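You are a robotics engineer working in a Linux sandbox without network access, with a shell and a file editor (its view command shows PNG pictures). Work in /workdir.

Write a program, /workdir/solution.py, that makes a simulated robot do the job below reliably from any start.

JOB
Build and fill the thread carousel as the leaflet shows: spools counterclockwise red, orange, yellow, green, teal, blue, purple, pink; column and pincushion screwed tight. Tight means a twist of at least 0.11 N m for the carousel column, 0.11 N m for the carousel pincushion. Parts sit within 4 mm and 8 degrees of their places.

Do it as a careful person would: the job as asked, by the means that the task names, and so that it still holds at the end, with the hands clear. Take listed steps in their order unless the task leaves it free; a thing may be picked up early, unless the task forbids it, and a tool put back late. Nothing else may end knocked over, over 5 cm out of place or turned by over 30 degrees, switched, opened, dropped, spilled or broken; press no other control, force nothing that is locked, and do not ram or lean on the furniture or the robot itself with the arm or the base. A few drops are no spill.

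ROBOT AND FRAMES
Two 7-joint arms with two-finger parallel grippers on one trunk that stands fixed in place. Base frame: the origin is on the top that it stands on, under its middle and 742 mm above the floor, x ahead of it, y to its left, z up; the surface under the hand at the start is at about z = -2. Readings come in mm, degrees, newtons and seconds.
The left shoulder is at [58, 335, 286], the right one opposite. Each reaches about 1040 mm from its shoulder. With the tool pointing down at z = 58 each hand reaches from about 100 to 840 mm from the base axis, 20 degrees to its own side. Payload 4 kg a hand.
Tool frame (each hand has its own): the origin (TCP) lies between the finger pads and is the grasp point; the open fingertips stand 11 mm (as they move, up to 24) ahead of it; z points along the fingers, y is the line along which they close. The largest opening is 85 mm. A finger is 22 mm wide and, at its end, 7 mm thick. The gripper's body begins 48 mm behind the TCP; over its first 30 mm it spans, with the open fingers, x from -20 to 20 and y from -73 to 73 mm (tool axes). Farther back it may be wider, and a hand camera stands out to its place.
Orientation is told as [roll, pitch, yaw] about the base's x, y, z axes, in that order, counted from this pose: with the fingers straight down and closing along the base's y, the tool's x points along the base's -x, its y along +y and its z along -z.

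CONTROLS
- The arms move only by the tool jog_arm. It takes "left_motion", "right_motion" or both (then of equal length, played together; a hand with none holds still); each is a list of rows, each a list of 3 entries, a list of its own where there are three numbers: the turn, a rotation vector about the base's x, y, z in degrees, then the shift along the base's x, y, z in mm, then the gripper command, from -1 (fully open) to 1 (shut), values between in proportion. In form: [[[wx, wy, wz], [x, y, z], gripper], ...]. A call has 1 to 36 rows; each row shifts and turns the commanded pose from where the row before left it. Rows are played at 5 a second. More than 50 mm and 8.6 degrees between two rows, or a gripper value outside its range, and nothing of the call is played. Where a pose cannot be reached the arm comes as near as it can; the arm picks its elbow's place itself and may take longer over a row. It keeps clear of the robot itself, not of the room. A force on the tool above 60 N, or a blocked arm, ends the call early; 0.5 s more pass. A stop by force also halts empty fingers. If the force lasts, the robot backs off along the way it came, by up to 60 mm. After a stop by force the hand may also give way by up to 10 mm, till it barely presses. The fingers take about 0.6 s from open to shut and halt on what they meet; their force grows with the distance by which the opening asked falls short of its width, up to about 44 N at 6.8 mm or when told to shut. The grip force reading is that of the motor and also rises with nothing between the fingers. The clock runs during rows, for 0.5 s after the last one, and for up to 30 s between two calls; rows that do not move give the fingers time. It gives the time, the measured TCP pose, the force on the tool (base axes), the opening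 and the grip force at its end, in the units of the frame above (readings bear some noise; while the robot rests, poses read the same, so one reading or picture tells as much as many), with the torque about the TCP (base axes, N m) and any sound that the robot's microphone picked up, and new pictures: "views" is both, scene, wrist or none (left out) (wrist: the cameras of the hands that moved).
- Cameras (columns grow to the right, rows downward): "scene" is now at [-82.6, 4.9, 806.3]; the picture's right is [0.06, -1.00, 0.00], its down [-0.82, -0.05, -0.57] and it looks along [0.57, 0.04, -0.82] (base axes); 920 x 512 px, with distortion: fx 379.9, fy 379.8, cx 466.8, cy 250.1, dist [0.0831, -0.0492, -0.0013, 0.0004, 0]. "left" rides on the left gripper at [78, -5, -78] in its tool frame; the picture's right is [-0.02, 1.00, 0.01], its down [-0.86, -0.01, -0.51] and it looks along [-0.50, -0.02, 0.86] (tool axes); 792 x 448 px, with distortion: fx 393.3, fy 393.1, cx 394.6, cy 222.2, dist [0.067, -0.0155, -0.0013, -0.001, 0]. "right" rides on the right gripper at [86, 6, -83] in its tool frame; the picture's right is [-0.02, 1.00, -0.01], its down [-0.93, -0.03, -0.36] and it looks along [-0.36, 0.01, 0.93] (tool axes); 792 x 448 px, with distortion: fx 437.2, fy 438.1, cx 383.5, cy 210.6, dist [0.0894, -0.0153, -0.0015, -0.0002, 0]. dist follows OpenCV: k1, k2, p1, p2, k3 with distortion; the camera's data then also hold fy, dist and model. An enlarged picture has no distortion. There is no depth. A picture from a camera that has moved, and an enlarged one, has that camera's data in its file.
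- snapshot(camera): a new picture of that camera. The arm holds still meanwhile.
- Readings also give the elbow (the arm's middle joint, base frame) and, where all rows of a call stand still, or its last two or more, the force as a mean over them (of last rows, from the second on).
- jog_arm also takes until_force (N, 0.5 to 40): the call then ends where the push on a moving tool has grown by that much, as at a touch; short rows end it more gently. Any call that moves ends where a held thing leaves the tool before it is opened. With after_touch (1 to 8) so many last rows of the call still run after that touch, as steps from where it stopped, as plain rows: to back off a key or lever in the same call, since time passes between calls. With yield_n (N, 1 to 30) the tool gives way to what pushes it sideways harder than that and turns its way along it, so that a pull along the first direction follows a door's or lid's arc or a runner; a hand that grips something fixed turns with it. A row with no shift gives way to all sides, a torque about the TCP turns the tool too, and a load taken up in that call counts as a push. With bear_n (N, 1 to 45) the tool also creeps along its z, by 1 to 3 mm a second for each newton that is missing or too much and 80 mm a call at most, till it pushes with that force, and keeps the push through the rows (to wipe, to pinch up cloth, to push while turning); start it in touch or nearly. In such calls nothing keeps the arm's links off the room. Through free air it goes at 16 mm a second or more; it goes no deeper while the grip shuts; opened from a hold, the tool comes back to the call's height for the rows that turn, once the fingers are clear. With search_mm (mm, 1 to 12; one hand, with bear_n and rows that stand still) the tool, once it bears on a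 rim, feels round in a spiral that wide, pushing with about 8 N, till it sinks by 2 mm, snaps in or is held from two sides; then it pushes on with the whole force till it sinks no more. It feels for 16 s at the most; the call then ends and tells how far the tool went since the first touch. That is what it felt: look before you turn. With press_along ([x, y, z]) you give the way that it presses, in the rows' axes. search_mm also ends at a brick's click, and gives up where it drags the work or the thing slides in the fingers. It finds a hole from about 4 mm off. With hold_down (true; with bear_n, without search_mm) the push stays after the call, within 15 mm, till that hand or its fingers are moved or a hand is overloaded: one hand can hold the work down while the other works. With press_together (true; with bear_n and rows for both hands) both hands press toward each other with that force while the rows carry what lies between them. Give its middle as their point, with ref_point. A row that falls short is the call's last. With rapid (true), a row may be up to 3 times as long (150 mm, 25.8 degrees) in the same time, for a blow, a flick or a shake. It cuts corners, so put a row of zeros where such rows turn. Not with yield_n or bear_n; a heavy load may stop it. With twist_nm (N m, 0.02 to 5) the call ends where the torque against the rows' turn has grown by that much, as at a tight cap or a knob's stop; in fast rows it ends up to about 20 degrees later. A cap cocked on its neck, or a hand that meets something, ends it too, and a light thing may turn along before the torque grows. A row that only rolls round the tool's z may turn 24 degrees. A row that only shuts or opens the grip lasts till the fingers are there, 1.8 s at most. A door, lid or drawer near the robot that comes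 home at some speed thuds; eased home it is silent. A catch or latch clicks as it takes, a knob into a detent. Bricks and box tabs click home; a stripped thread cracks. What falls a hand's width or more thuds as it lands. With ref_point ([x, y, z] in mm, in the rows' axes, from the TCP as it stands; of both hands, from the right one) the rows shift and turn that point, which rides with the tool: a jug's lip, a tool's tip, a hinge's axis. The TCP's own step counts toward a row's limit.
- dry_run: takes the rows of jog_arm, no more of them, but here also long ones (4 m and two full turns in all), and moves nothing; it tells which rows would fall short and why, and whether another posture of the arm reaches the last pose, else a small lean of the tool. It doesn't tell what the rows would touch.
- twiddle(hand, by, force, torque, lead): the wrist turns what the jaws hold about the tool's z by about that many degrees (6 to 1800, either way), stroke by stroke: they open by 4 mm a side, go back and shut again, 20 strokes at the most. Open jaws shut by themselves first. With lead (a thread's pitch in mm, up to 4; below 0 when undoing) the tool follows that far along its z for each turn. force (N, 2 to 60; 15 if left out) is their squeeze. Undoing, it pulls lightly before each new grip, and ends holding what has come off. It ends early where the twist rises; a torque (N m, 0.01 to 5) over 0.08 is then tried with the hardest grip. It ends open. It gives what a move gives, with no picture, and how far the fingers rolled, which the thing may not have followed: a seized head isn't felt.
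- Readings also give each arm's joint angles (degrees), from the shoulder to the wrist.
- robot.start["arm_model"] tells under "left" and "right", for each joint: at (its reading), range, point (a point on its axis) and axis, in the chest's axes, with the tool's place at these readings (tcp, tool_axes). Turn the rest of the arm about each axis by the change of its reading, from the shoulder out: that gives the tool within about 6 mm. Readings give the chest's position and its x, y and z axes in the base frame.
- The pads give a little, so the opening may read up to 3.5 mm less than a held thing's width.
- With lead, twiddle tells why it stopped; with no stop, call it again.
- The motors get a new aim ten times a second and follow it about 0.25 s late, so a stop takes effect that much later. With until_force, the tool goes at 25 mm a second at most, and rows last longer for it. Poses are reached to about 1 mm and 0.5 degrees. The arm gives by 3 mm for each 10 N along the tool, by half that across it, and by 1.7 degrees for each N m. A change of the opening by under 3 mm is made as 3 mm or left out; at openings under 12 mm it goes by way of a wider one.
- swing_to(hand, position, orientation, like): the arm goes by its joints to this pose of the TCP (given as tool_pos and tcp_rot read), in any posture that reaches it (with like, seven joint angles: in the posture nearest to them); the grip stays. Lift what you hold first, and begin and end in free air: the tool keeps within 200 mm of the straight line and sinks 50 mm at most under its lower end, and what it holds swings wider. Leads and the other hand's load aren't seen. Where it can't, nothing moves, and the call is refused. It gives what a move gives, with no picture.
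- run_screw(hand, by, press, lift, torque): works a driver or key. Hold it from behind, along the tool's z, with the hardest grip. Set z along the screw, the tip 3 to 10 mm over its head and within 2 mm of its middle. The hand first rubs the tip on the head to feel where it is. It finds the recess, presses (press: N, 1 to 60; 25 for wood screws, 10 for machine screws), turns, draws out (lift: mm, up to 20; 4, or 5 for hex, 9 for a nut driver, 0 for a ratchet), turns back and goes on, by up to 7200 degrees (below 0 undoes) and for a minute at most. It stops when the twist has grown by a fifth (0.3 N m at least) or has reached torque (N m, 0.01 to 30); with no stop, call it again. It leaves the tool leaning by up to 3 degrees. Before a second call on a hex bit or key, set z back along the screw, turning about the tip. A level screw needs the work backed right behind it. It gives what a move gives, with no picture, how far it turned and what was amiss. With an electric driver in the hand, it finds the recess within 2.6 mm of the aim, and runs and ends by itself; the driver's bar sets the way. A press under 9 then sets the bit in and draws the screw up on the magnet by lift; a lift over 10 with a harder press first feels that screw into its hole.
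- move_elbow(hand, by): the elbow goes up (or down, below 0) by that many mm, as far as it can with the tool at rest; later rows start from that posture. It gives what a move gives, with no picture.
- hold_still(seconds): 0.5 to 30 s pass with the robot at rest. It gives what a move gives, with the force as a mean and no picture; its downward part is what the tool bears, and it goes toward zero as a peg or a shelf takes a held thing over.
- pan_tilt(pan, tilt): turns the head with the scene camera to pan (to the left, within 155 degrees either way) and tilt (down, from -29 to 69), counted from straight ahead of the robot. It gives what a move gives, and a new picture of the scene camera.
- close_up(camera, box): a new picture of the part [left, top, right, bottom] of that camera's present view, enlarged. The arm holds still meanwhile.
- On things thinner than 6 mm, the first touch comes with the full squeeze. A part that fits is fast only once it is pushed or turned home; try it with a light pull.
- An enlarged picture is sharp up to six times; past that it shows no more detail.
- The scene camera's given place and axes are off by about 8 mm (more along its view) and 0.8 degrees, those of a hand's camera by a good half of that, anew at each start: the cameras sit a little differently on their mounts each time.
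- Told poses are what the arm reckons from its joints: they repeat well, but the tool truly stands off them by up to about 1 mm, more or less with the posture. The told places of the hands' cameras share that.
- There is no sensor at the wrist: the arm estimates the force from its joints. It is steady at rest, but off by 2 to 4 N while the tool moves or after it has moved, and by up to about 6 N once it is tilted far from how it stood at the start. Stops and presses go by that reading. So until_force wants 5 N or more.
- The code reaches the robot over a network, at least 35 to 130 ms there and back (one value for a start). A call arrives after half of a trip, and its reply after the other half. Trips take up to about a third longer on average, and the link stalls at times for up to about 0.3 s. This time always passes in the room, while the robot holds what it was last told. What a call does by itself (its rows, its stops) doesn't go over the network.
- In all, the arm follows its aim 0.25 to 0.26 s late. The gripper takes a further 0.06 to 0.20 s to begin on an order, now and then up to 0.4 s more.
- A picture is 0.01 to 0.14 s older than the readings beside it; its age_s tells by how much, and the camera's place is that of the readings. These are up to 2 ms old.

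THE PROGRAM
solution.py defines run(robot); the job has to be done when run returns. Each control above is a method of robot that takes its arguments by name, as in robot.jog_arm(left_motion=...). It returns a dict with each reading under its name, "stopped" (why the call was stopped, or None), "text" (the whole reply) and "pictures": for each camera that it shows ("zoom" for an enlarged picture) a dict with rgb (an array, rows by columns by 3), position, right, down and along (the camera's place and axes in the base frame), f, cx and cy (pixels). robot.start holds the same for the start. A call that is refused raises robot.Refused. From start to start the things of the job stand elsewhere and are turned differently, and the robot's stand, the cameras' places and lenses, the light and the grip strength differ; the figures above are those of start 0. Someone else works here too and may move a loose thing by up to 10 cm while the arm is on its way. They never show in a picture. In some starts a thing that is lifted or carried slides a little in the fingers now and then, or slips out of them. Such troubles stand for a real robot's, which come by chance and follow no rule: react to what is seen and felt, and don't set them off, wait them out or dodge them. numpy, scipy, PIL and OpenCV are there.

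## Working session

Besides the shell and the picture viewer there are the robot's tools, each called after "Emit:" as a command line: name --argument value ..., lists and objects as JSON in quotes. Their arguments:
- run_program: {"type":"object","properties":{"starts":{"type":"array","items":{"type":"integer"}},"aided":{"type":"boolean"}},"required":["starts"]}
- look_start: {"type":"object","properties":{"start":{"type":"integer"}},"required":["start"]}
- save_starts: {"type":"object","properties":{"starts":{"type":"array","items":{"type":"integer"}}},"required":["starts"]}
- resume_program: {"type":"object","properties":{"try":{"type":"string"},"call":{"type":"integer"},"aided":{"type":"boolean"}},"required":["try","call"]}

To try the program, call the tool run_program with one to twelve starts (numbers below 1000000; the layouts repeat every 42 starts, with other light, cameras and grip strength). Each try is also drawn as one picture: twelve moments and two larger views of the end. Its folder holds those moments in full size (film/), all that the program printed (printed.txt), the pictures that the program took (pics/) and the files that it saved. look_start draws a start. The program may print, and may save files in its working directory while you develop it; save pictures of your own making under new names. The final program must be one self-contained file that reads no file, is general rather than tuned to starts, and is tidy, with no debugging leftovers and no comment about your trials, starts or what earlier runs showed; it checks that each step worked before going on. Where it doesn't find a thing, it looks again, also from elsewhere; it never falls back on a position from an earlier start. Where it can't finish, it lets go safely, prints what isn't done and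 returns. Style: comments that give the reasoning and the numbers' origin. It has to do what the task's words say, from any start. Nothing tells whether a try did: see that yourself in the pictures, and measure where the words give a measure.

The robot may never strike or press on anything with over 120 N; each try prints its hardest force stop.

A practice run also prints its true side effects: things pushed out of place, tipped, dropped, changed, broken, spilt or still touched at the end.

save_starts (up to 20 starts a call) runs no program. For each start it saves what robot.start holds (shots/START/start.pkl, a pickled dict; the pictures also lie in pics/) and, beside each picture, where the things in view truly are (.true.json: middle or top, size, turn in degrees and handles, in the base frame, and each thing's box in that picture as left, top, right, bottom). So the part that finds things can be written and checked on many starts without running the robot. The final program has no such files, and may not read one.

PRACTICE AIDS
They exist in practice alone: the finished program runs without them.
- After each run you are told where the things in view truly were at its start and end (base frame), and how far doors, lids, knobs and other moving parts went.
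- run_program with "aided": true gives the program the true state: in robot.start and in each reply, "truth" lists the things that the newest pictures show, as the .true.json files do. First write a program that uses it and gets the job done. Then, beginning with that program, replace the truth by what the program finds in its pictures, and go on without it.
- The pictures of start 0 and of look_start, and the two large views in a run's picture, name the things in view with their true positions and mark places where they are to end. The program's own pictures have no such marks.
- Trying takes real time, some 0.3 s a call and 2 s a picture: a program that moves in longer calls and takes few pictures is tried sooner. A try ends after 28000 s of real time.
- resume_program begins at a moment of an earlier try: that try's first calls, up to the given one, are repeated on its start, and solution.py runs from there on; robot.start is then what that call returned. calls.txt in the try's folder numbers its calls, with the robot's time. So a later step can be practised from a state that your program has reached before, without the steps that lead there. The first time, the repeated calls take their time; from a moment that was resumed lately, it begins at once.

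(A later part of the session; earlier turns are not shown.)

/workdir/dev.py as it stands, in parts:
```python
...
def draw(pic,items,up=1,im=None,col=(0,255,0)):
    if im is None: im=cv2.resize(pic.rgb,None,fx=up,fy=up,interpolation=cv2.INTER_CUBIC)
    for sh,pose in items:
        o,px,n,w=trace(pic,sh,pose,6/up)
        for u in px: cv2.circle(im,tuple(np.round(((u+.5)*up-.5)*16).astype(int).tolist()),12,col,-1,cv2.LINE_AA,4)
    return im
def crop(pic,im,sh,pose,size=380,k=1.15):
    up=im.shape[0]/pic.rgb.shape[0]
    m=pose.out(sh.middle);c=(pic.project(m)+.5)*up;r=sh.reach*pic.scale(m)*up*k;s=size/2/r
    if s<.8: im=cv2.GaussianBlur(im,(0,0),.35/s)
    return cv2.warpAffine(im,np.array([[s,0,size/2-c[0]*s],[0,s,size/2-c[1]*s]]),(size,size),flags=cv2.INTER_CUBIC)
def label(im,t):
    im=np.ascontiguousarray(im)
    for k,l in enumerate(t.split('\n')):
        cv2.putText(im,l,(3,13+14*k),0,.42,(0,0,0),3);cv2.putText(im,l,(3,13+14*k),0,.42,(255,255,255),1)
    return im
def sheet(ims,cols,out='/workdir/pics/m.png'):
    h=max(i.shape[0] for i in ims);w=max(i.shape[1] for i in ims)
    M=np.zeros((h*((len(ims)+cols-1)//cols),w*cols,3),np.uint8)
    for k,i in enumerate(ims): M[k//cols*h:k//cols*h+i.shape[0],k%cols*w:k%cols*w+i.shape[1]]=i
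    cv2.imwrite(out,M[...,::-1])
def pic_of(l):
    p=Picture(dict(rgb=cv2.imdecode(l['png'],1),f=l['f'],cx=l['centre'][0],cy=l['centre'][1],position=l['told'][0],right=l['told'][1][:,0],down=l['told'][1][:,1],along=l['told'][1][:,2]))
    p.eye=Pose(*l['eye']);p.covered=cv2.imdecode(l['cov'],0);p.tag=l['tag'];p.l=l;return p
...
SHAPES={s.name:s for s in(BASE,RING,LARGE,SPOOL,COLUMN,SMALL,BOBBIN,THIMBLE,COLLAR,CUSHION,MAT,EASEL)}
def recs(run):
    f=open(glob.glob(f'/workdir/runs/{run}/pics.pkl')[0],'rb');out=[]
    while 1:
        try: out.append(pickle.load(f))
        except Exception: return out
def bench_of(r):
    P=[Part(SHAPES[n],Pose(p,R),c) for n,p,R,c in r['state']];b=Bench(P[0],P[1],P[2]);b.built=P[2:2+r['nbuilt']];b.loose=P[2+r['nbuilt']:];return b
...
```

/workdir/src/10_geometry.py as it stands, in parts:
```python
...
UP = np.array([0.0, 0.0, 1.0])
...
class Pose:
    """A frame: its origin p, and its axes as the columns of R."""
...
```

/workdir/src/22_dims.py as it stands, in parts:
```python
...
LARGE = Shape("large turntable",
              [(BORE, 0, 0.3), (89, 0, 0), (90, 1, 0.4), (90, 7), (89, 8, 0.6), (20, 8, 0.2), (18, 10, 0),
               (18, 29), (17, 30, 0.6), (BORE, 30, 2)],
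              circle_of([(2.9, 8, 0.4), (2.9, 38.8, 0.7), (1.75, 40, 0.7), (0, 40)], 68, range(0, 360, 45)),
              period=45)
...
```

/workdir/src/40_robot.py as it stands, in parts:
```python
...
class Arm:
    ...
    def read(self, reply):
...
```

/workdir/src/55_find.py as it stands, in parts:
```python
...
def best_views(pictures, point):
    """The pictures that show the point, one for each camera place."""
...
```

Emit:
run_program --starts '[42,44,45,46,47,50,53,56,57,60]' --aided true

```text
start 42: the program ran to its end; ended at 2590 s after 1186 calls; force stops 0; side effects: none; picture: runs/025_start42/film.png
truly, at the start (base frame, mm): carousel base middle [407.0, -19.0, 46.0], turned 122.0 degrees; bearing ring middle [630.0, -262.0, 11.0], turned -20.0 degrees; large turntable middle [444.0, -276.0, 28.0], turned -177.0 degrees; carousel spool middle [597.0, 48.0, 30.0], turned 64.0 degrees; carousel spool middle [560.0, 210.0, 30.0], turned -107.0 degrees; carousel spool middle [438.0, 265.0, 30.0], turned 94.0 degrees; carousel spool middle [347.0, 265.0, 30.0], turned -146.0 degrees; carousel spool middle [585.0, 371.0, 30.0], turned -50.0 degrees; carousel spool middle [631.0, 324.0, 13.0], turned -93.0 degrees; carousel spool middle [310.0, 160.0, 30.0], turned -163.0 degrees; carousel spool middle [536.0, 276.0, 30.0], turned 98.0 degrees; small turntable middle [386.0, 362.0, 22.0], turned 81.0 degrees; carousel bobbin middle [595.0, -217.0, 14.0], turned -145.0 degrees; carousel thimble middle [584.0, -4.0, 19.0], turned -95.0 degrees; carousel bobbin middle [366.0, -167.0, 14.0], turned 46.0 degrees; carousel thimble middle [613.0, 98.0, 9.0], turned 166.0 degrees
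truly, at the end (base frame, mm): carousel base middle [408.0, -19.0, 46.0], turned 122.0 degrees; large turntable middle [408.0, -19.0, 60.0], turned -146.0 degrees; carousel spool middle [421.0, 47.0, 71.0], turned 101.0 degrees; carousel spool middle [370.0, 37.0, 71.0], turned -118.0 degrees; carousel spool middle [341.0, -6.0, 71.0], turned 25.0 degrees; carousel spool middle [351.0, -57.0, 71.0], turned 173.0 degrees; carousel spool middle [394.0, -86.0, 71.0], turned -102.0 degrees; carousel spool middle [446.0, -76.0, 71.0], turned -139.0 degrees; carousel spool middle [464.0, 18.0, 71.0], turned 65.0 degrees; small turntable middle [408.0, -19.0, 135.0], turned 35.0 degrees; carousel bobbin middle [368.0, -1.0, 135.0], turned -126.0 degrees; carousel thimble middle [584.0, -4.0, 19.0], turned -95.0 degrees; carousel bobbin middle [365.0, -90.0, 55.0], turned -28.0 degrees; carousel thimble middle [613.0, 98.0, 9.0], turned 166.0 degrees; carousel bobbin middle [444.0, 6.0, 135.0], turned 107.0 degrees; carousel thimble middle [482.0, 357.0, 19.0], turned -66.0 degrees
Stopped because no hand gets the bobbin to its seat. Not yet on the carousel: bobbin, thimble, thimble, thimble, collar, pincushion.
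[1186] END 14 of 20

start 44: the program ran to its end; ended at 2083 s after 1158 calls; force stops 0; side effects: none; picture: runs/025_start44/film.png
truly, at the start (base frame, mm): carousel base middle [523.0, 43.0, 46.0], turned 86.0 degrees; bearing ring middle [613.0, -319.0, 15.0], turned 49.0 degrees; large turntable middle [436.0, -224.0, 29.0], turned 156.0 degrees; carousel spool middle [445.0, 228.0, 31.0], turned -177.0 degrees; carousel spool middle [533.0, 187.0, 31.0], turned -40.0 degrees; carousel spool middle [595.0, 252.0, 31.0], turned 34.0 degrees; carousel spool middle [672.0, 177.0, 13.0], turned 94.0 degrees; carousel spool middle [350.0, 220.0, 31.0], turned -130.0 degrees; carousel spool middle [528.0, 284.0, 31.0], turned -105.0 degrees; carousel spool middle [516.0, 423.0, 31.0], turned 61.0 degrees; carousel spool middle [381.0, 267.0, 31.0], turned 7.0 degrees; small turntable middle [430.0, 390.0, 23.0], turned -2.0 degrees; carousel bobbin middle [504.0, -56.0, 15.0], turned 143.0 degrees; carousel thimble middle [362.0, -60.0, 20.0], turned -10.0 degrees; carousel bobbin middle [616.0, -45.0, 15.0], turned -7.0 degrees; carousel thimble middle [617.0, 329.0, 20.0], turned -35.0 degrees
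truly, at the end (base frame, mm): carousel base middle [523.0, 43.0, 46.0], turned 86.0 degrees; large turntable middle [523.0, 43.0, 61.0], turned 176.0 degrees; carousel spool middle [575.0, 88.0, 72.0], turned 177.0 degrees; carousel spool middle [528.0, 111.0, 72.0], turned -11.0 degrees; carousel spool middle [479.0, 95.0, 72.0], turned -29.0 degrees; carousel spool middle [456.0, 48.0, 72.0], turned -174.0 degrees; carousel spool middle [472.0, -1.0, 72.0], turned -170.0 degrees; carousel spool middle [519.0, -25.0, 72.0], turned -140.0 degrees; carousel spool middle [568.0, -8.0, 72.0], turned 20.0 degrees; carousel spool middle [591.0, 39.0, 72.0], turned -69.0 degrees; small turntable middle [430.0, 390.0, 23.0], turned -2.0 degrees; carousel bobbin middle [546.0, -295.0, 15.0], turned 124.0 degrees; carousel thimble middle [374.0, -87.0, 20.0], turned 1.0 degrees; carousel bobbin middle [373.0, 147.0, 15.0], turned 13.0 degrees; carousel thimble middle [617.0, 329.0, 20.0], turned -35.0 degrees; carousel bobbin middle [370.0, 6.0, 15.0], turned -63.0 degrees
Stopped because no hand gets the column to its seat. Not yet on the carousel: column, small turntable, bobbin, bobbin, bobbin, thimble, thimble, thimble, collar, pincushion.
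[1158] END 10 of 20

start 45: the program ran to its end; ended at 1269 s after 727 calls; force stops 0; side effects: none; picture: runs/025_start45/film.png
truly, at the start (base frame, mm): carousel base middle [502.0, 80.0, 44.0], turned -99.0 degrees; bearing ring middle [660.0, -192.0, 10.0], turned -117.0 degrees; large turntable middle [440.0, -182.0, 27.0], turned 49.0 degrees; carousel spool middle [512.0, 298.0, 29.0], turned -4.0 degrees; carousel spool middle [594.0, 412.0, 29.0], turned -49.0 degrees; carousel spool middle [572.0, 222.0, 29.0], turned -115.0 degrees; carousel spool middle [505.0, 457.0, 29.0], turned -141.0 degrees; carousel spool middle [356.0, 253.0, 29.0], turned 2.0 degrees; carousel spool middle [568.0, 355.0, 29.0], turned 170.0 degrees; carousel spool middle [578.0, 454.0, 29.0], turned 130.0 degrees; carousel spool middle [440.0, 324.0, 29.0], turned -56.0 degrees; small turntable middle [400.0, 422.0, 21.0], turned 18.0 degrees; carousel bobbin middle [344.0, -11.0, 8.0], turned 38.0 degrees; carousel thimble middle [430.0, 206.0, 18.0], turned -112.0 degrees; carousel bobbin middle [548.0, -85.0, 13.0], turned -153.0 degrees; carousel thimble middle [383.0, 306.0, 18.0], turned 3.0 degrees
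truly, at the end (base frame, mm): carousel base middle [502.0, 80.0, 44.0], turned -99.0 degrees; large turntable middle [502.0, 80.0, 59.0], turned 70.0 degrees; carousel spool middle [526.0, 144.0, 70.0], turned -25.0 degrees; carousel spool middle [530.0, 194.0, 21.0], turned -102.0 degrees; carousel spool middle [583.0, 264.0, 29.0], turned -115.0 degrees; carousel spool middle [505.0, 457.0, 29.0], turned -141.0 degrees; carousel spool middle [356.0, 253.0, 29.0], turned 2.0 degrees; carousel spool middle [568.0, 355.0, 29.0], turned 170.0 degrees; carousel spool middle [578.0, 454.0, 29.0], turned 130.0 degrees; carousel spool middle [440.0, 324.0, 29.0], turned -56.0 degrees; small turntable middle [400.0, 422.0, 21.0], turned 18.0 degrees; carousel bobbin middle [344.0, -11.0, 8.0], turned 37.0 degrees; carousel thimble middle [430.0, 206.0, 18.0], turned -112.0 degrees; carousel bobbin middle [548.0, -85.0, 13.0], turned -153.0 degrees; carousel thimble middle [383.0, 306.0, 18.0], turned 3.0 degrees; carousel bobbin middle [571.0, -260.0, 13.0], turned 137.0 degrees
Stopped because no hand gets the spool to its seat. Not yet on the carousel: orange spool, yellow spool, green spool, teal spool, blue spool, purple spool, pink spool, column, small turntable, bobbin, bobbin, bobbin, thimble, thimble, thimble, collar, pincushion.
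[727] END 3 of 20

start 46: the program ran to its end; ended at 1911 s after 863 calls; force stops 0; side effects: none; picture: runs/025_start46/film.png
truly, at the start (base frame, mm): carousel base middle [453.0, 61.0, 41.0], turned -91.0 degrees; bearing ring middle [408.0, -135.0, 10.0], turned -14.0 degrees; large turntable middle [477.0, -251.0, 24.0], turned 156.0 degrees; carousel spool middle [591.0, 284.0, 26.0], turned 45.0 degrees; carousel spool middle [367.0, -43.0, 26.0], turned 69.0 degrees; carousel spool middle [578.0, 244.0, 26.0], turned -112.0 degrees; carousel spool middle [560.0, 177.0, 26.0], turned 178.0 degrees; carousel spool middle [462.0, 206.0, 26.0], turned -121.0 degrees; carousel spool middle [470.0, 361.0, 26.0], turned -98.0 degrees; carousel spool middle [502.0, 348.0, 26.0], turned -79.0 degrees; carousel spool middle [551.0, 357.0, 26.0], turned -124.0 degrees; small turntable middle [326.0, 352.0, 18.0], turned -80.0 degrees; carousel bobbin middle [359.0, -113.0, 10.0], turned 19.0 degrees; carousel thimble middle [342.0, 150.0, 15.0], turned 112.0 degrees; carousel bobbin middle [453.0, -140.0, 10.0], turned -43.0 degrees; carousel thimble middle [644.0, -180.0, 15.0], turned -162.0 degrees
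truly, at the end (base frame, mm): carousel base middle [451.0, 63.0, 41.0], turned -95.0 degrees; large turntable middle [450.0, 63.0, 56.0], turned -179.0 degrees; carousel spool middle [498.0, 112.0, 67.0], turned 24.0 degrees; carousel spool middle [450.0, 131.0, 67.0], turned 96.0 degrees; carousel spool middle [402.0, 110.0, 67.0], turned -135.0 degrees; carousel spool middle [383.0, 62.0, 67.0], turned 125.0 degrees; carousel spool middle [403.0, 15.0, 67.0], turned -154.0 degrees; carousel spool middle [451.0, -5.0, 67.0], turned -152.0 degrees; carousel spool middle [499.0, 16.0, 67.0], turned -91.0 degrees; carousel spool middle [519.0, 64.0, 67.0], turned -148.0 degrees; small turntable middle [450.0, 63.0, 131.0], turned -15.0 degrees; carousel bobbin middle [456.0, 119.0, 131.0], turned -81.0 degrees; carousel thimble middle [342.0, 150.0, 15.0], turned 112.0 degrees; carousel bobbin middle [427.0, 349.0, 10.0], turned -75.0 degrees; carousel thimble middle [644.0, -180.0, 15.0], turned -162.0 degrees; carousel bobbin middle [351.0, 223.0, 10.0], turned 168.0 degrees
Stopped because the bobbin does not go on. Not yet on the carousel: bobbin, bobbin, bobbin, thimble, thimble, thimble, collar, pincushion.
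[863] END 12 of 20

start 47: the program ran to its end; ended at 724 s after 324 calls; force stops 0; side effects: carousel red is still touched; picture: runs/025_start47/film.png
truly, at the start (base frame, mm): carousel base middle [598.0, 23.0, 39.0], turned -98.0 degrees; bearing ring middle [633.0, -361.0, 7.0], turned 11.0 degrees; large turntable middle [448.0, -295.0, 21.0], turned -6.0 degrees; carousel spool middle [480.0, 228.0, 23.0], turned -69.0 degrees; carousel spool middle [479.0, 98.0, 23.0], turned -68.0 degrees; carousel spool middle [402.0, 179.0, 23.0], turned -180.0 degrees; carousel spool middle [343.0, 52.0, 6.0], turned 88.0 degrees; carousel spool middle [623.0, 118.0, 23.0], turned 85.0 degrees; carousel spool middle [537.0, 358.0, 23.0], turned -154.0 degrees; carousel spool middle [525.0, 293.0, 23.0], turned 86.0 degrees; carousel spool middle [654.0, 277.0, 23.0], turned 112.0 degrees; small turntable middle [434.0, 357.0, 15.0], turned 65.0 degrees; carousel bobbin middle [645.0, -257.0, 7.0], turned -27.0 degrees; carousel thimble middle [643.0, 389.0, 0.0], turned 166.0 degrees; carousel bobbin middle [354.0, -159.0, 1.0], turned 83.0 degrees; carousel thimble middle [418.0, 222.0, 12.0], turned -38.0 degrees
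truly, at the end (base frame, mm): carousel base middle [598.0, 23.0, 39.0], turned -98.0 degrees; bearing ring middle [598.0, 23.0, 27.0], turned -72.0 degrees; large turntable middle [598.0, 23.0, 53.0], turned 4.0 degrees; carousel spool middle [399.0, -499.0, 283.0], turned 156.0 degrees; carousel spool middle [479.0, 98.0, 23.0], turned -68.0 degrees; carousel spool middle [402.0, 179.0, 23.0], turned -180.0 degrees; carousel spool middle [343.0, 52.0, 6.0], turned 88.0 degrees; carousel spool middle [632.0, 204.0, 23.0], turned 83.0 degrees; carousel spool middle [537.0, 358.0, 23.0], turned -154.0 degrees; carousel spool middle [525.0, 293.0, 23.0], turned 86.0 degrees; carousel spool middle [654.0, 277.0, 23.0], turned 112.0 degrees; small turntable middle [434.0, 357.0, 15.0], turned 65.0 degrees; carousel bobbin middle [645.0, -257.0, 7.0], turned -27.0 degrees; carousel thimble middle [643.0, 389.0, 0.0], turned 166.0 degrees; carousel bobbin middle [354.0, -159.0, 1.0], turned 83.0 degrees; carousel thimble middle [418.0, 222.0, 12.0], turned -38.0 degrees
While clearing the hands: it found no way there; nothing moved.
While clearing the hands: it found no way there; nothing moved.
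Stopped because it found no way there; nothing moved. Not yet on the carousel: red spool, orange spool, yellow spool, green spool, teal spool, blue spool, purple spool, pink spool, column, small turntable, bobbin, bobbin, bobbin, thimble, thimble, thimble, collar, pincushion.
[324] END 2 of 20

start 50: the program ran to its end; ended at 1872 s after 935 calls; force stops 0; side effects: carousel cushion is still touched; picture: runs/025_start50/film.png
truly, at the start (base frame, mm): carousel base middle [457.0, -19.0, 45.0], turned 89.0 degrees; bearing ring middle [619.0, -314.0, 13.0], turned 92.0 degrees; large turntable middle [459.0, -278.0, 27.0], turned 41.0 degrees; carousel spool middle [518.0, 220.0, 29.0], turned 40.0 degrees; carousel spool middle [553.0, 287.0, 29.0], turned 134.0 degrees; carousel spool middle [342.0, 163.0, 29.0], turned -170.0 degrees; carousel spool middle [567.0, 127.0, 29.0], turned -142.0 degrees; carousel spool middle [556.0, 381.0, 12.0], turned 10.0 degrees; carousel spool middle [620.0, -35.0, 29.0], turned -67.0 degrees; carousel spool middle [605.0, 183.0, 29.0], turned -104.0 degrees; carousel spool middle [622.0, 46.0, 29.0], turned 161.0 degrees; small turntable middle [414.0, 335.0, 21.0], turned 98.0 degrees; carousel bobbin middle [330.0, 57.0, 8.0], turned -151.0 degrees; carousel thimble middle [410.0, 97.0, 18.0], turned 82.0 degrees; carousel bobbin middle [358.0, -91.0, 13.0], turned 170.0 degrees; carousel thimble middle [461.0, 95.0, 18.0], turned 92.0 degrees
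truly, at the end (base frame, mm): carousel base middle [458.0, -19.0, 45.0], turned 90.0 degrees; bearing ring middle [458.0, -19.0, 33.0], turned 133.0 degrees; large turntable middle [458.0, -19.0, 59.0], turned 71.0 degrees; carousel spool middle [480.0, 46.0, 70.0], turned 39.0 degrees; carousel spool middle [428.0, 42.0, 70.0], turned 133.0 degrees; carousel spool middle [394.0, 3.0, 70.0], turned 170.0 degrees; carousel spool middle [397.0, -49.0, 70.0], turned -110.0 degrees; carousel spool middle [436.0, -83.0, 70.0], turned -168.0 degrees; carousel spool middle [488.0, -80.0, 70.0], turned -66.0 degrees; carousel spool middle [522.0, -41.0, 70.0], turned -83.0 degrees; carousel spool middle [520.0, 11.0, 70.0], turned 149.0 degrees; small turntable middle [458.0, -19.0, 134.0], turned -29.0 degrees; carousel bobbin middle [420.0, -42.0, 134.0], turned 147.0 degrees; carousel thimble middle [496.0, 3.0, 139.0], turned 57.0 degrees; carousel bobbin middle [457.0, 24.0, 134.0], turned -167.0 degrees; carousel thimble middle [419.0, 2.0, 139.0], turned 168.0 degrees
[922] PARK the right hand did not get to [ 400. -500.  300.] [-8.  11.  22.8 97.6 -4.6 72.  31.7]
While clearing the hands: there is no room on the mat for the pincushion.
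While clearing the hands: there is no room on the mat for the pincushion.
Stopped because there is no room on the mat for the pincushion. Not yet on the carousel: pincushion.
[935] END 19 of 20

start 53: the program ran to its end; ended at 1061 s after 409 calls; force stops 0; side effects: none; picture: runs/025_start53/film.png
truly, at the start (base frame, mm): carousel base middle [506.0, 36.0, 39.0], turned 105.0 degrees; bearing ring middle [661.0, -266.0, 7.0], turned -78.0 degrees; large turntable middle [481.0, -205.0, 21.0], turned 66.0 degrees; carousel spool middle [383.0, 138.0, 23.0], turned -88.0 degrees; carousel spool middle [645.0, 219.0, 23.0], turned 73.0 degrees; carousel spool middle [655.0, 262.0, 23.0], turned -162.0 degrees; carousel spool middle [665.0, 76.0, 23.0], turned 137.0 degrees; carousel spool middle [567.0, 156.0, 23.0], turned -74.0 degrees; carousel spool middle [519.0, 416.0, 23.0], turned -39.0 degrees; carousel spool middle [531.0, 330.0, 23.0], turned 54.0 degrees; carousel spool middle [609.0, 256.0, 23.0], turned -59.0 degrees; small turntable middle [388.0, 331.0, 15.0], turned -7.0 degrees; carousel bobbin middle [475.0, -87.0, 7.0], turned 24.0 degrees; carousel thimble middle [376.0, 196.0, 12.0], turned 93.0 degrees; carousel bobbin middle [659.0, -67.0, 7.0], turned -160.0 degrees; carousel thimble middle [605.0, 326.0, 12.0], turned -178.0 degrees
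truly, at the end (base frame, mm): carousel base middle [506.0, 36.0, 39.0], turned 105.0 degrees; large turntable middle [507.0, 36.0, 53.0], turned 84.0 degrees; carousel spool middle [560.0, 79.0, 64.0], turned -99.0 degrees; carousel spool middle [514.0, 104.0, 64.0], turned 82.0 degrees; carousel spool middle [463.0, 89.0, 64.0], turned 179.0 degrees; carousel spool middle [493.0, 75.0, 75.0], turned 104.0 degrees; carousel spool middle [567.0, 156.0, 23.0], turned -74.0 degrees; carousel spool middle [520.0, 416.0, 23.0], turned -39.0 degrees; carousel spool middle [531.0, 330.0, 23.0], turned 54.0 degrees; carousel spool middle [609.0, 256.0, 23.0], turned -59.0 degrees; small turntable middle [388.0, 331.0, 15.0], turned -7.0 degrees; carousel bobbin middle [597.0, -303.0, 7.0], turned -15.0 degrees; carousel thimble middle [376.0, 196.0, 12.0], turned 93.0 degrees; carousel bobbin middle [659.0, -67.0, 7.0], turned -160.0 degrees; carousel thimble middle [605.0, 326.0, 12.0], turned -178.0 degrees; carousel bobbin middle [456.0, 220.0, 7.0], turned 17.0 degrees
Stopped because no green spool is in view. Not yet on the carousel: green spool, teal spool, blue spool, purple spool, pink spool, column, small turntable, bobbin, bobbin, bobbin, thimble, thimble, thimble, collar, pincushion.
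[409] END 5 of 20

start 56: the program ran to its end; ended at 1526 s after 825 calls; force stops 0; side effects: none; picture: runs/025_start56/film.png
truly, at the start (base frame, mm): carousel base middle [440.0, 65.0, 41.0], turned 102.0 degrees; bearing ring middle [696.0, -155.0, 7.0], turned -77.0 degrees; large turntable middle [516.0, -194.0, 24.0], turned 155.0 degrees; carousel spool middle [392.0, 249.0, 26.0], turned 179.0 degrees; carousel spool middle [475.0, 263.0, 26.0], turned -39.0 degrees; carousel spool middle [525.0, 432.0, 26.0], turned -179.0 degrees; carousel spool middle [568.0, 180.0, 26.0], turned -78.0 degrees; carousel spool middle [553.0, 334.0, 26.0], turned -109.0 degrees; carousel spool middle [607.0, 442.0, 26.0], turned -87.0 degrees; carousel spool middle [613.0, 377.0, 26.0], turned 148.0 degrees; carousel spool middle [547.0, 270.0, 26.0], turned -17.0 degrees; small turntable middle [393.0, 416.0, 18.0], turned 169.0 degrees; carousel bobbin middle [677.0, 88.0, 4.0], turned -90.0 degrees; carousel thimble middle [478.0, 217.0, 15.0], turned 95.0 degrees; carousel bobbin middle [384.0, 166.0, 10.0], turned 162.0 degrees; carousel thimble middle [521.0, -56.0, 15.0], turned 12.0 degrees
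truly, at the end (base frame, mm): carousel base middle [440.0, 65.0, 41.0], turned 102.0 degrees; large turntable middle [440.0, 65.0, 56.0], turned -161.0 degrees; carousel spool middle [504.0, 87.0, 67.0], turned 158.0 degrees; carousel spool middle [437.0, 181.0, 18.0], turned -52.0 degrees; carousel spool middle [525.0, 432.0, 26.0], turned -179.0 degrees; carousel spool middle [568.0, 180.0, 26.0], turned -78.0 degrees; carousel spool middle [553.0, 334.0, 26.0], turned -109.0 degrees; carousel spool middle [607.0, 442.0, 26.0], turned -87.0 degrees; carousel spool middle [613.0, 377.0, 26.0], turned 148.0 degrees; carousel spool middle [547.0, 270.0, 26.0], turned -17.0 degrees; small turntable middle [393.0, 416.0, 18.0], turned 169.0 degrees; carousel bobbin middle [677.0, 88.0, 4.0], turned -90.0 degrees; carousel thimble middle [465.0, 258.0, 15.0], turned 92.0 degrees; carousel bobbin middle [590.0, -51.0, 10.0], turned 164.0 degrees; carousel thimble middle [521.0, -56.0, 15.0], turned 12.0 degrees; carousel bobbin middle [405.0, -72.0, 10.0], turned -53.0 degrees
Stopped because no hand gets the spool to its seat. Not yet on the carousel: orange spool, yellow spool, green spool, teal spool, blue spool, purple spool, pink spool, column, small turntable, bobbin, bobbin, bobbin, thimble, thimble, thimble, collar, pincushion.
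[825] END 3 of 20

start 57: the program ran to its end; ended at 1833 s after 844 calls; force stops 0; side effects: none; picture: runs/025_start57/film.png
truly, at the start (base frame, mm): carousel base middle [435.0, 54.0, 40.0], turned -122.0 degrees; bearing ring middle [616.0, -283.0, 8.0], turned 88.0 degrees; large turntable middle [445.0, -271.0, 22.0], turned -61.0 degrees; carousel spool middle [612.0, -25.0, 24.0], turned -68.0 degrees; carousel spool middle [563.0, 273.0, 24.0], turned 0.0 degrees; carousel spool middle [535.0, 341.0, 24.0], turned -180.0 degrees; carousel spool middle [643.0, 158.0, 7.0], turned 101.0 degrees; carousel spool middle [331.0, 245.0, 24.0], turned -149.0 degrees; carousel spool middle [395.0, 280.0, 24.0], turned -132.0 degrees; carousel spool middle [342.0, 138.0, 24.0], turned 16.0 degrees; carousel spool middle [436.0, 182.0, 24.0], turned -164.0 degrees; small turntable middle [396.0, 384.0, 16.0], turned 4.0 degrees; carousel bobbin middle [508.0, 143.0, 8.0], turned 100.0 degrees; carousel thimble middle [434.0, -132.0, 13.0], turned 66.0 degrees; carousel bobbin middle [524.0, -148.0, 8.0], turned 13.0 degrees; carousel thimble middle [383.0, 244.0, 13.0], turned 162.0 degrees
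truly, at the end (base frame, mm): carousel base middle [435.0, 54.0, 40.0], turned -122.0 degrees; large turntable middle [435.0, 54.0, 54.0], turned 75.0 degrees; carousel spool middle [401.0, 113.0, 65.0], turned -49.0 degrees; carousel spool middle [369.0, 72.0, 65.0], turned -80.0 degrees; carousel spool middle [375.0, 20.0, 65.0], turned 129.0 degrees; carousel spool middle [417.0, -11.0, 65.0], turned 137.0 degrees; carousel spool middle [469.0, -5.0, 65.0], turned 179.0 degrees; carousel spool middle [500.0, 37.0, 65.0], turned -152.0 degrees; carousel spool middle [494.0, 88.0, 65.0], turned 5.0 degrees; carousel spool middle [452.0, 120.0, 65.0], turned -107.0 degrees; small turntable middle [435.0, 54.0, 129.0], turned -39.0 degrees; carousel bobbin middle [442.0, 97.0, 129.0], turned 110.0 degrees; carousel thimble middle [355.0, 76.0, 12.0], turned -42.0 degrees; carousel bobbin middle [394.0, 38.0, 129.0], turned 22.0 degrees; carousel thimble middle [475.0, 69.0, 134.0], turned 122.0 degrees; carousel bobbin middle [469.0, 26.0, 129.0], turned -79.0 degrees
Stopped because the right hand cannot look at [335. 352.  12.]. Not yet on the carousel: thimble, thimble, collar, pincushion.
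[844] END 16 of 20

start 60: the program ran to its end; ended at 1429 s after 775 calls; force stops 0; side effects: none; picture: runs/025_start60/film.png
truly, at the start (base frame, mm): carousel base middle [422.0, -104.0, 42.0], turned -32.0 degrees; bearing ring middle [571.0, -425.0, 10.0], turned 105.0 degrees; large turntable middle [404.0, -381.0, 24.0], turned -28.0 degrees; carousel spool middle [361.0, 67.0, 26.0], turned 38.0 degrees; carousel spool middle [584.0, 158.0, 26.0], turned 23.0 degrees; carousel spool middle [493.0, 49.0, 26.0], turned -4.0 degrees; carousel spool middle [653.0, 223.0, 9.0], turned 97.0 degrees; carousel spool middle [530.0, 149.0, 26.0], turned 29.0 degrees; carousel spool middle [662.0, -48.0, 9.0], turned 104.0 degrees; carousel spool middle [546.0, 208.0, 26.0], turned 88.0 degrees; carousel spool middle [449.0, 139.0, 26.0], turned -52.0 degrees; small turntable middle [389.0, 289.0, 18.0], turned 82.0 degrees; carousel bobbin middle [502.0, -256.0, 10.0], turned 143.0 degrees; carousel thimble middle [626.0, 2.0, 15.0], turned -3.0 degrees; carousel bobbin middle [564.0, -245.0, 10.0], turned 7.0 degrees; carousel thimble middle [430.0, 80.0, 15.0], turned -54.0 degrees
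truly, at the end (base frame, mm): carousel base middle [422.0, -104.0, 42.0], turned -32.0 degrees; large turntable middle [422.0, -104.0, 56.0], turned 4.0 degrees; carousel spool middle [466.0, -53.0, 67.0], turned 18.0 degrees; carousel spool middle [417.0, -37.0, 67.0], turned -60.0 degrees; carousel spool middle [297.0, -43.0, 9.0], turned -8.0 degrees; carousel spool middle [653.0, 223.0, 9.0], turned 97.0 degrees; carousel spool middle [530.0, 149.0, 26.0], turned 29.0 degrees; carousel spool middle [662.0, -48.0, 9.0], turned 104.0 degrees; carousel spool middle [546.0, 208.0, 26.0], turned 88.0 degrees; carousel spool middle [449.0, 139.0, 26.0], turned -52.0 degrees; small turntable middle [389.0, 289.0, 18.0], turned 82.0 degrees; carousel bobbin middle [502.0, -256.0, 10.0], turned 143.0 degrees; carousel thimble middle [626.0, 2.0, 15.0], turned -3.0 degrees; carousel bobbin middle [564.0, -245.0, 10.0], turned 7.0 degrees; carousel thimble middle [482.0, 66.0, 15.0], turned -57.0 degrees; carousel bobbin middle [629.0, -231.0, 10.0], turned 60.0 degrees
Stopped because no hand gets the spool to its seat. Not yet on the carousel: yellow spool, green spool, teal spool, blue spool, purple spool, pink spool, column, small turntable, bobbin, bobbin, bobbin, thimble, thimble, thimble, collar, pincushion.
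[775] END 4 of 20
```

```bash
cd /workdir; sort -n mem.log | tail -1; for d in runs/025*; do echo "== $d"; grep -E "DROP|TROUBLE" $d/log.txt | grep -v "was dropped" | sed -E 's/ [0-9]+s\]/]/; s/row.*at//; s/TROUBLE/T/' | tr -s ' ' | cut -c1-60 | tr '\n' ';'; echo; done; cat > t33.py <<'EOF'
exec(open('dev.py').read())
ims=[]
for d in sorted(glob.glob(f'runs/{sys.argv[1]}*')):
    r=[r for r in recs(d[5:]) if r['tag']=='survey'][-1];b=bench_of(r);c=Pose(b.built[0].pose.p+UP*20)
    P=[pic_of(l) for l in r['pics']]
    p=best_views(P[1:7],c.p)[0]
    ims.append(label(crop(p,p.rgb,LARGE,c,260,1.75),d[5:]))
sheet(ims,5)
EOF
python3 t33.py 025
```

```text
2805
== runs/025_start42
[135] DROP 2 red spool [114. 61.7 93.4];[307] DROP 7 blue spool [66.3 42.4 92.5];[409] DROP 9 pink spool [53.6 82.4 92.4];[573] DROP 13 bobbin [-45. -42.5 168.4];[783] T no hand gets the bobbin to its seat;[816] T the pincushion is not where it was;[1000] T no hand gets the bobbin to its seat;[1184] T no hand gets the bobbin to its seat;
== runs/025_start44
[73] DROP 0 bearing ring [ 43.5 -206.1 123.4];[114] T the fingers met something on the way to the bearing ;[212] DROP 1 large turntable [ -49.3 -141.1 93.2];[278] DROP 2 red spool [-31.2 124.1 92.6];[341] DROP 3 orange spool [-1.5 98.6 84.3];[404] DROP 4 yellow spool [-30.6 92.2 92.4];[597] DROP 10 column [ 27.1 -142.3 106.3];[788] T no hand gets the column to its seat;[972] T no hand gets the column to its seat;[1156] T no hand gets the column to its seat;
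== runs/025_start45
[162] DROP 3 orange spool [-13.5 109.2 84.7];[355] T no hand gets the spool to its seat;[540] T no hand gets the spool to its seat;[725] T no hand gets the spool to its seat;
== runs/025_start46
[72] DROP 0 bearing ring [ -34. -119.4 73.9];[305] DROP 9 pink spool [ 70.2 83. 107.5];[369] DROP 10 column [ 29.1 -86.3 107. ];[539] DROP 12 bobbin [ 22.2 -1.6 182. ];[644] T the bobbin does not go on;[749] T the bobbin does not go on;[855] T the bobbin does not go on;
== runs/025_start47
[72] DROP 0 bearing ring [ 14.9 -235.7 123.4];[149] T the large turntable is not where it was;[190] T the large turntable slipped out of the fingers;[249] DROP 2 red spool [-20. 107.7 92.3];[315] T the right hand did not get to [ 459. -115. 53.];[318] T it found no way there; nothing moved;[320] T it found no way there; nothing moved;
== runs/025_start50
[178] DROP 2 red spool [ 30. 140.2 71.7];[241] DROP 3 orange spool [ 7.8 157.1 72.7];[380] DROP 7 blue spool [ 53.8 -46.1 91.5];[520] DROP 11 small turntable [ -7.2 59. 197. ];[647] DROP 14 bobbin [-73.2 84.4 153.6];[779] DROP 18 collar [ 83. -113.6 174.7];[841] DROP 19 pincushion [-22.3 96. 183.5];[919] T the right hand did not get to [457. -19. 196.];[927] T there is no room on the mat for the pincushion;[931] T there is no room on the mat for the pincushion;
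== runs/025_start53
[200] DROP 5 green spool [-16.7 28.4 106.7];[276] T the green spool is not where it was;[344] T the green spool is not where it was;[407] T no green spool is in view;
== runs/025_start56
[135] DROP 1 large turntable [ 27.5 -93.5 93.8];[261] DROP 3 orange spool [ 23.3 119.8 77.8];[453] T no hand gets the spool to its seat;[638] T no hand gets the spool to its seat;[823] T no hand gets the spool to its seat;
== runs/025_start57
[108] DROP 1 large turntable [ 1.2 -36.2 93.9];[266] T the green spool slipped out of the fingers;[387] DROP 9 pink spool [ 2. 101.6 74.4];[449] DROP 10 column [ 91.6 -179.7 106.3];[600] DROP 15 thimble [ 8.1 -125.4 182.3];[677] DROP 16 thimble [-16.2 -2.4 197.4];[716] T the thimble is not where it was;[777] T the right hand cannot look at [335. 353. 13.];[842] T the right hand cannot look at [335. 352. 12.];
== runs/025_start60
[94] DROP 1 large turntable [ -9. -139.7 93.9];[215] T the orange spool is not where it was;[252] DROP 3 orange spool [13.3 83.6 92.1];[346] DROP 4 yellow spool [-56. 57.6 106.9];[405] T the thimble slipped out of the fingers;[589] T no hand gets the spool to its seat;[773] T no hand gets the spool to its seat;
```

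View /workdir/pics/m.png

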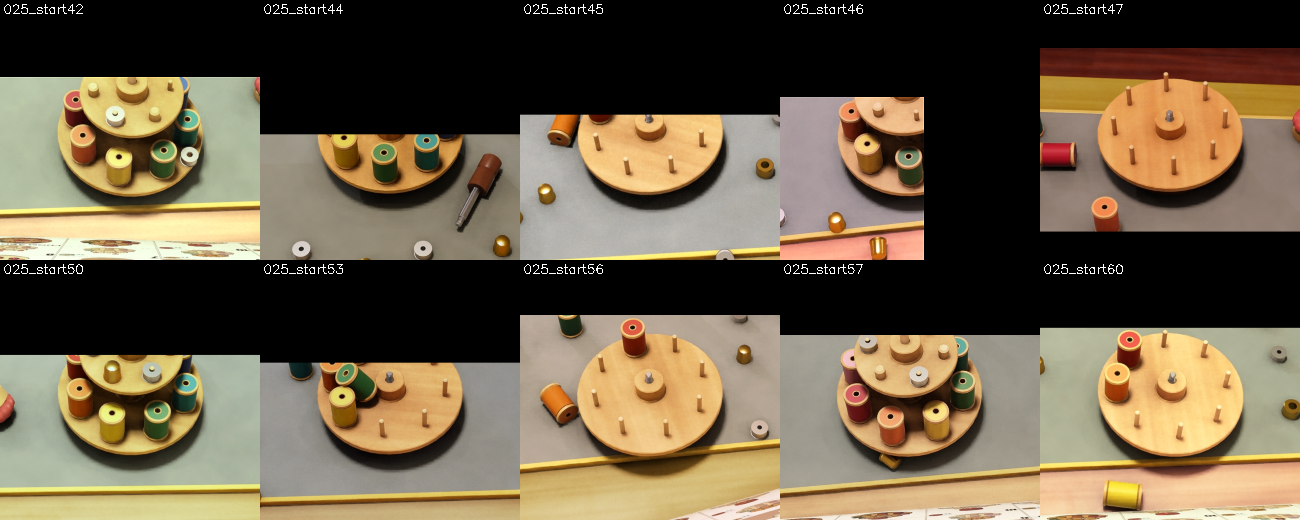

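```bash
cd /workdir; f(){ sed -E 's/ [0-9]+s\]/]/; s/; the commanded.*//' | tr -s ' ' | cut -c1-150; }; awk -F'[][ ]' '$2>=284 && $2<=320' runs/025_start47/log.txt | grep -vE "checkpoint|grip |sight|pins" | f | tail -17; echo; awk -F'[][ ]' '$2>=875 && $2<=927' runs/025_start50/log.txt | grep -vE "checkpoint|grip |sight|pins" | f | tail -22; grep -h "left the tool" runs/025*/log.txt | f
```

```text
[284] small turntable 0.54 [434.8 356.9 0.7] tilt 0
[284] survey 18 / 18 14 green spool [344. 52. 5.] t90 e1.8; red spool [582. 165. 15.] t90 e1.4; thimble [643. 390. 0.] t88 e0.9; bobbin [ 355. -160. 1
[289] inspect red spool 0.60 moved [-0.8 0.2 -0.3] tilt 90
[292] pick red spool left cost 30.4 open 45 score 0.60 moved [0.1 0.1 0.2]
[296] gauge 0.59 foot [-23.7 -0.3 15.5] change [ 0.5 -0.5 -0.4] lean [ -0.1 -90. ]
[296] put down red spool at [447.3 -76.5 16.7] tilt 90 tool [-0. -0. -1.]
[298] at [ 0.1 -0.2 0.1] F [ 1.3 -0.2 -0.6] joints [ 31.8 56.9 -32.8 77.7 33.8 55.2 44.1]
[305] inspect red spool 0.61 moved [ 0.8 -0.3 -1.2] tilt 90
[309] pick red spool right cost 15.8 open 45 score 0.68 moved [-0.7 0.2 0.1]
[313] gauge 0.58 foot [-16.7 -0.8 33.2] change [-0.2 -0.1 0.5] lean [ 1.4 -44.3]
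[313] put down red spool at [ 462.1 -125.6 1.3] tilt 0 tool [ 0.2 -0.7 -0.7]
[315] ! jog_arm right hand out of reach, approached as far as the arm can: row 4 (row 4: joint 5, 7 at its end (1 is at the shoulder); short by 2.0 mm
[315] TROUBLE the right hand did not get to [ 459. -115. 53.]
[318] TROUBLE it found no way there; nothing moved
[320] TROUBLE it found no way there; nothing moved

[898] pick pincushion right cost 0.0 open 60 score 0.42 moved [ 0.1 0. -0. ]
[904] gauge 0.39 foot [-4.1 -0.5 19.8] change [-4.3 -0.9 -5.9] lean [-0.1 4.6]
[905] LAG [-0.4 0.3 3.3] [38.8 35. 1.4 76.3 -0.8 73.3 0.6]
[906] LAG [-0. 0.6 3.2] [-1.4 -2.9 3.5]
[909] over [ 0.5 1.1 23.9] F [-4.9 -4.6 29.1]
[910] ! jog_arm stopped in row 7 (right hand): the force on the tool changed by as much as was asked
[910] down [ 1.4 1.2 24. ] F [-0.5 -1.7 1.3]
[911] ! jog_arm the right tool went since the first touch: [1.6, -4.3, 0.1]
[912] ! jog_arm stopped in row 4 (right hand): the force on the tool changed by as much as was asked
[912] SEARCH pincushion [ 2.8 -3. 24.2]
[912] JAM pincushion 18.7
[913] LAG [ 3. -1.4 2.1] [37.4 33.9 0.2 78.2 -0.5 70.7 0.8]
[914] LAG [ 3.1 -1.3 2.1] [ 1.1 -0.2 3.4]
[917] gauge 0.64 foot [-0.3 -0.3 11.6] change [ 3.8 0.2 -8.2] lean [-0.6 -0.4]
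[918] LAG [-1.1 -1.8 15.3] [37.4 29.9 -0.2 84.4 -0.4 64.5 0.5]
[919] LAG [-0.7 -2.2 14.8] [-11.2 -12.2 27.8]
[919] TROUBLE the right hand did not get to [457. -19. 196.]
[921] LAG [ 1. 0.6 -7.1] [-8. 11. 22.8 97.6 -4.6 72. 31.7]
[922] LAG [ 1.1 0.8 -7. ] [0.3 0. 0. ]
[922] PARK the right hand did not get to [ 400. -500. 300.] [-8. 11. 22.8 97.6 -4.6 72. 31.7]
[927] gauge 0.61 foot [-0.1 -0.4 11.1] change [ 0.1 -0.1 -0.5] lean [-0.5 -0.3]
[927] TROUBLE there is no room on the mat for the pincushion
[190] ! jog_arm stopped in row 5 (right hand): the held thing left the tool
[266] ! jog_arm stopped in row 6 (left hand): the held thing left the tool
[405] ! jog_arm stopped in row 5 (right hand): the held thing left the tool
```

```bash
cd /workdir; grep -E "^\[(87|88|89)" runs/025_start50/log.txt | grep -E "survey|inspect|put|pick|gauge" | cut -c1-140; cat > vw.py <<'EOF'
# vw.py run lo hi [size k] : crops of all fits recorded between two calls
exec(open('/workdir/dev.py').read())
a=sys.argv;ims=[];size=int(a[4]) if len(a)>4 else 200
for r in recs(a[1]):
    if int(a[2])<=r['n']<=int(a[3]) and 'fit' in r and r['tag']!='sight':
        sh=SHAPES[r['fit'][0]];po=Pose(*r['fit'][1:])
        for l in r['pics']:
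            p=pic_of(l);ims.append(label(crop(p,draw(p,[(sh,po)],2),sh,po,size,float(a[5]) if len(a)>5 else 1.6),f"{r['n']} {r['tag']}"))
sheet(ims[:18],1200//size)
EOF
python3 vw.py 025_start50 876 918
```

```text
[87 186s]    gauge 0.61 foot [ 0.9 -0.2 25.5] change [ 0.4 -0.3 -0.5] lean [0.  0.5]
[875 1750s] survey 1 / 1 14 pincushion [448. 155.  26.] t11 e0.6 margin 0
[879 1770s] inspect pincushion 0.40 moved [ 0.1 -0.7  8.4] tilt 39
[882 1774s] pick pincushion right cost 14.4 open 60 score 0.27 moved [-0.2  0.1 -0. ]
[886 1781s]    gauge 0.78 foot [-6.9 -0.4 25.7] change [-1.5 -1.   1.8] lean [  0.9 -29.6]
[886 1781s] put down pincushion at [457.1 191.1   6.7] tilt 0 tool [-0.3  0.4 -0.9]
[895 1803s] inspect pincushion 0.41 moved [0.5 0.2 1.3] tilt 0
[898 1807s] pick pincushion right cost 0.0 open 60 score 0.42 moved [ 0.1  0.  -0. ]
```

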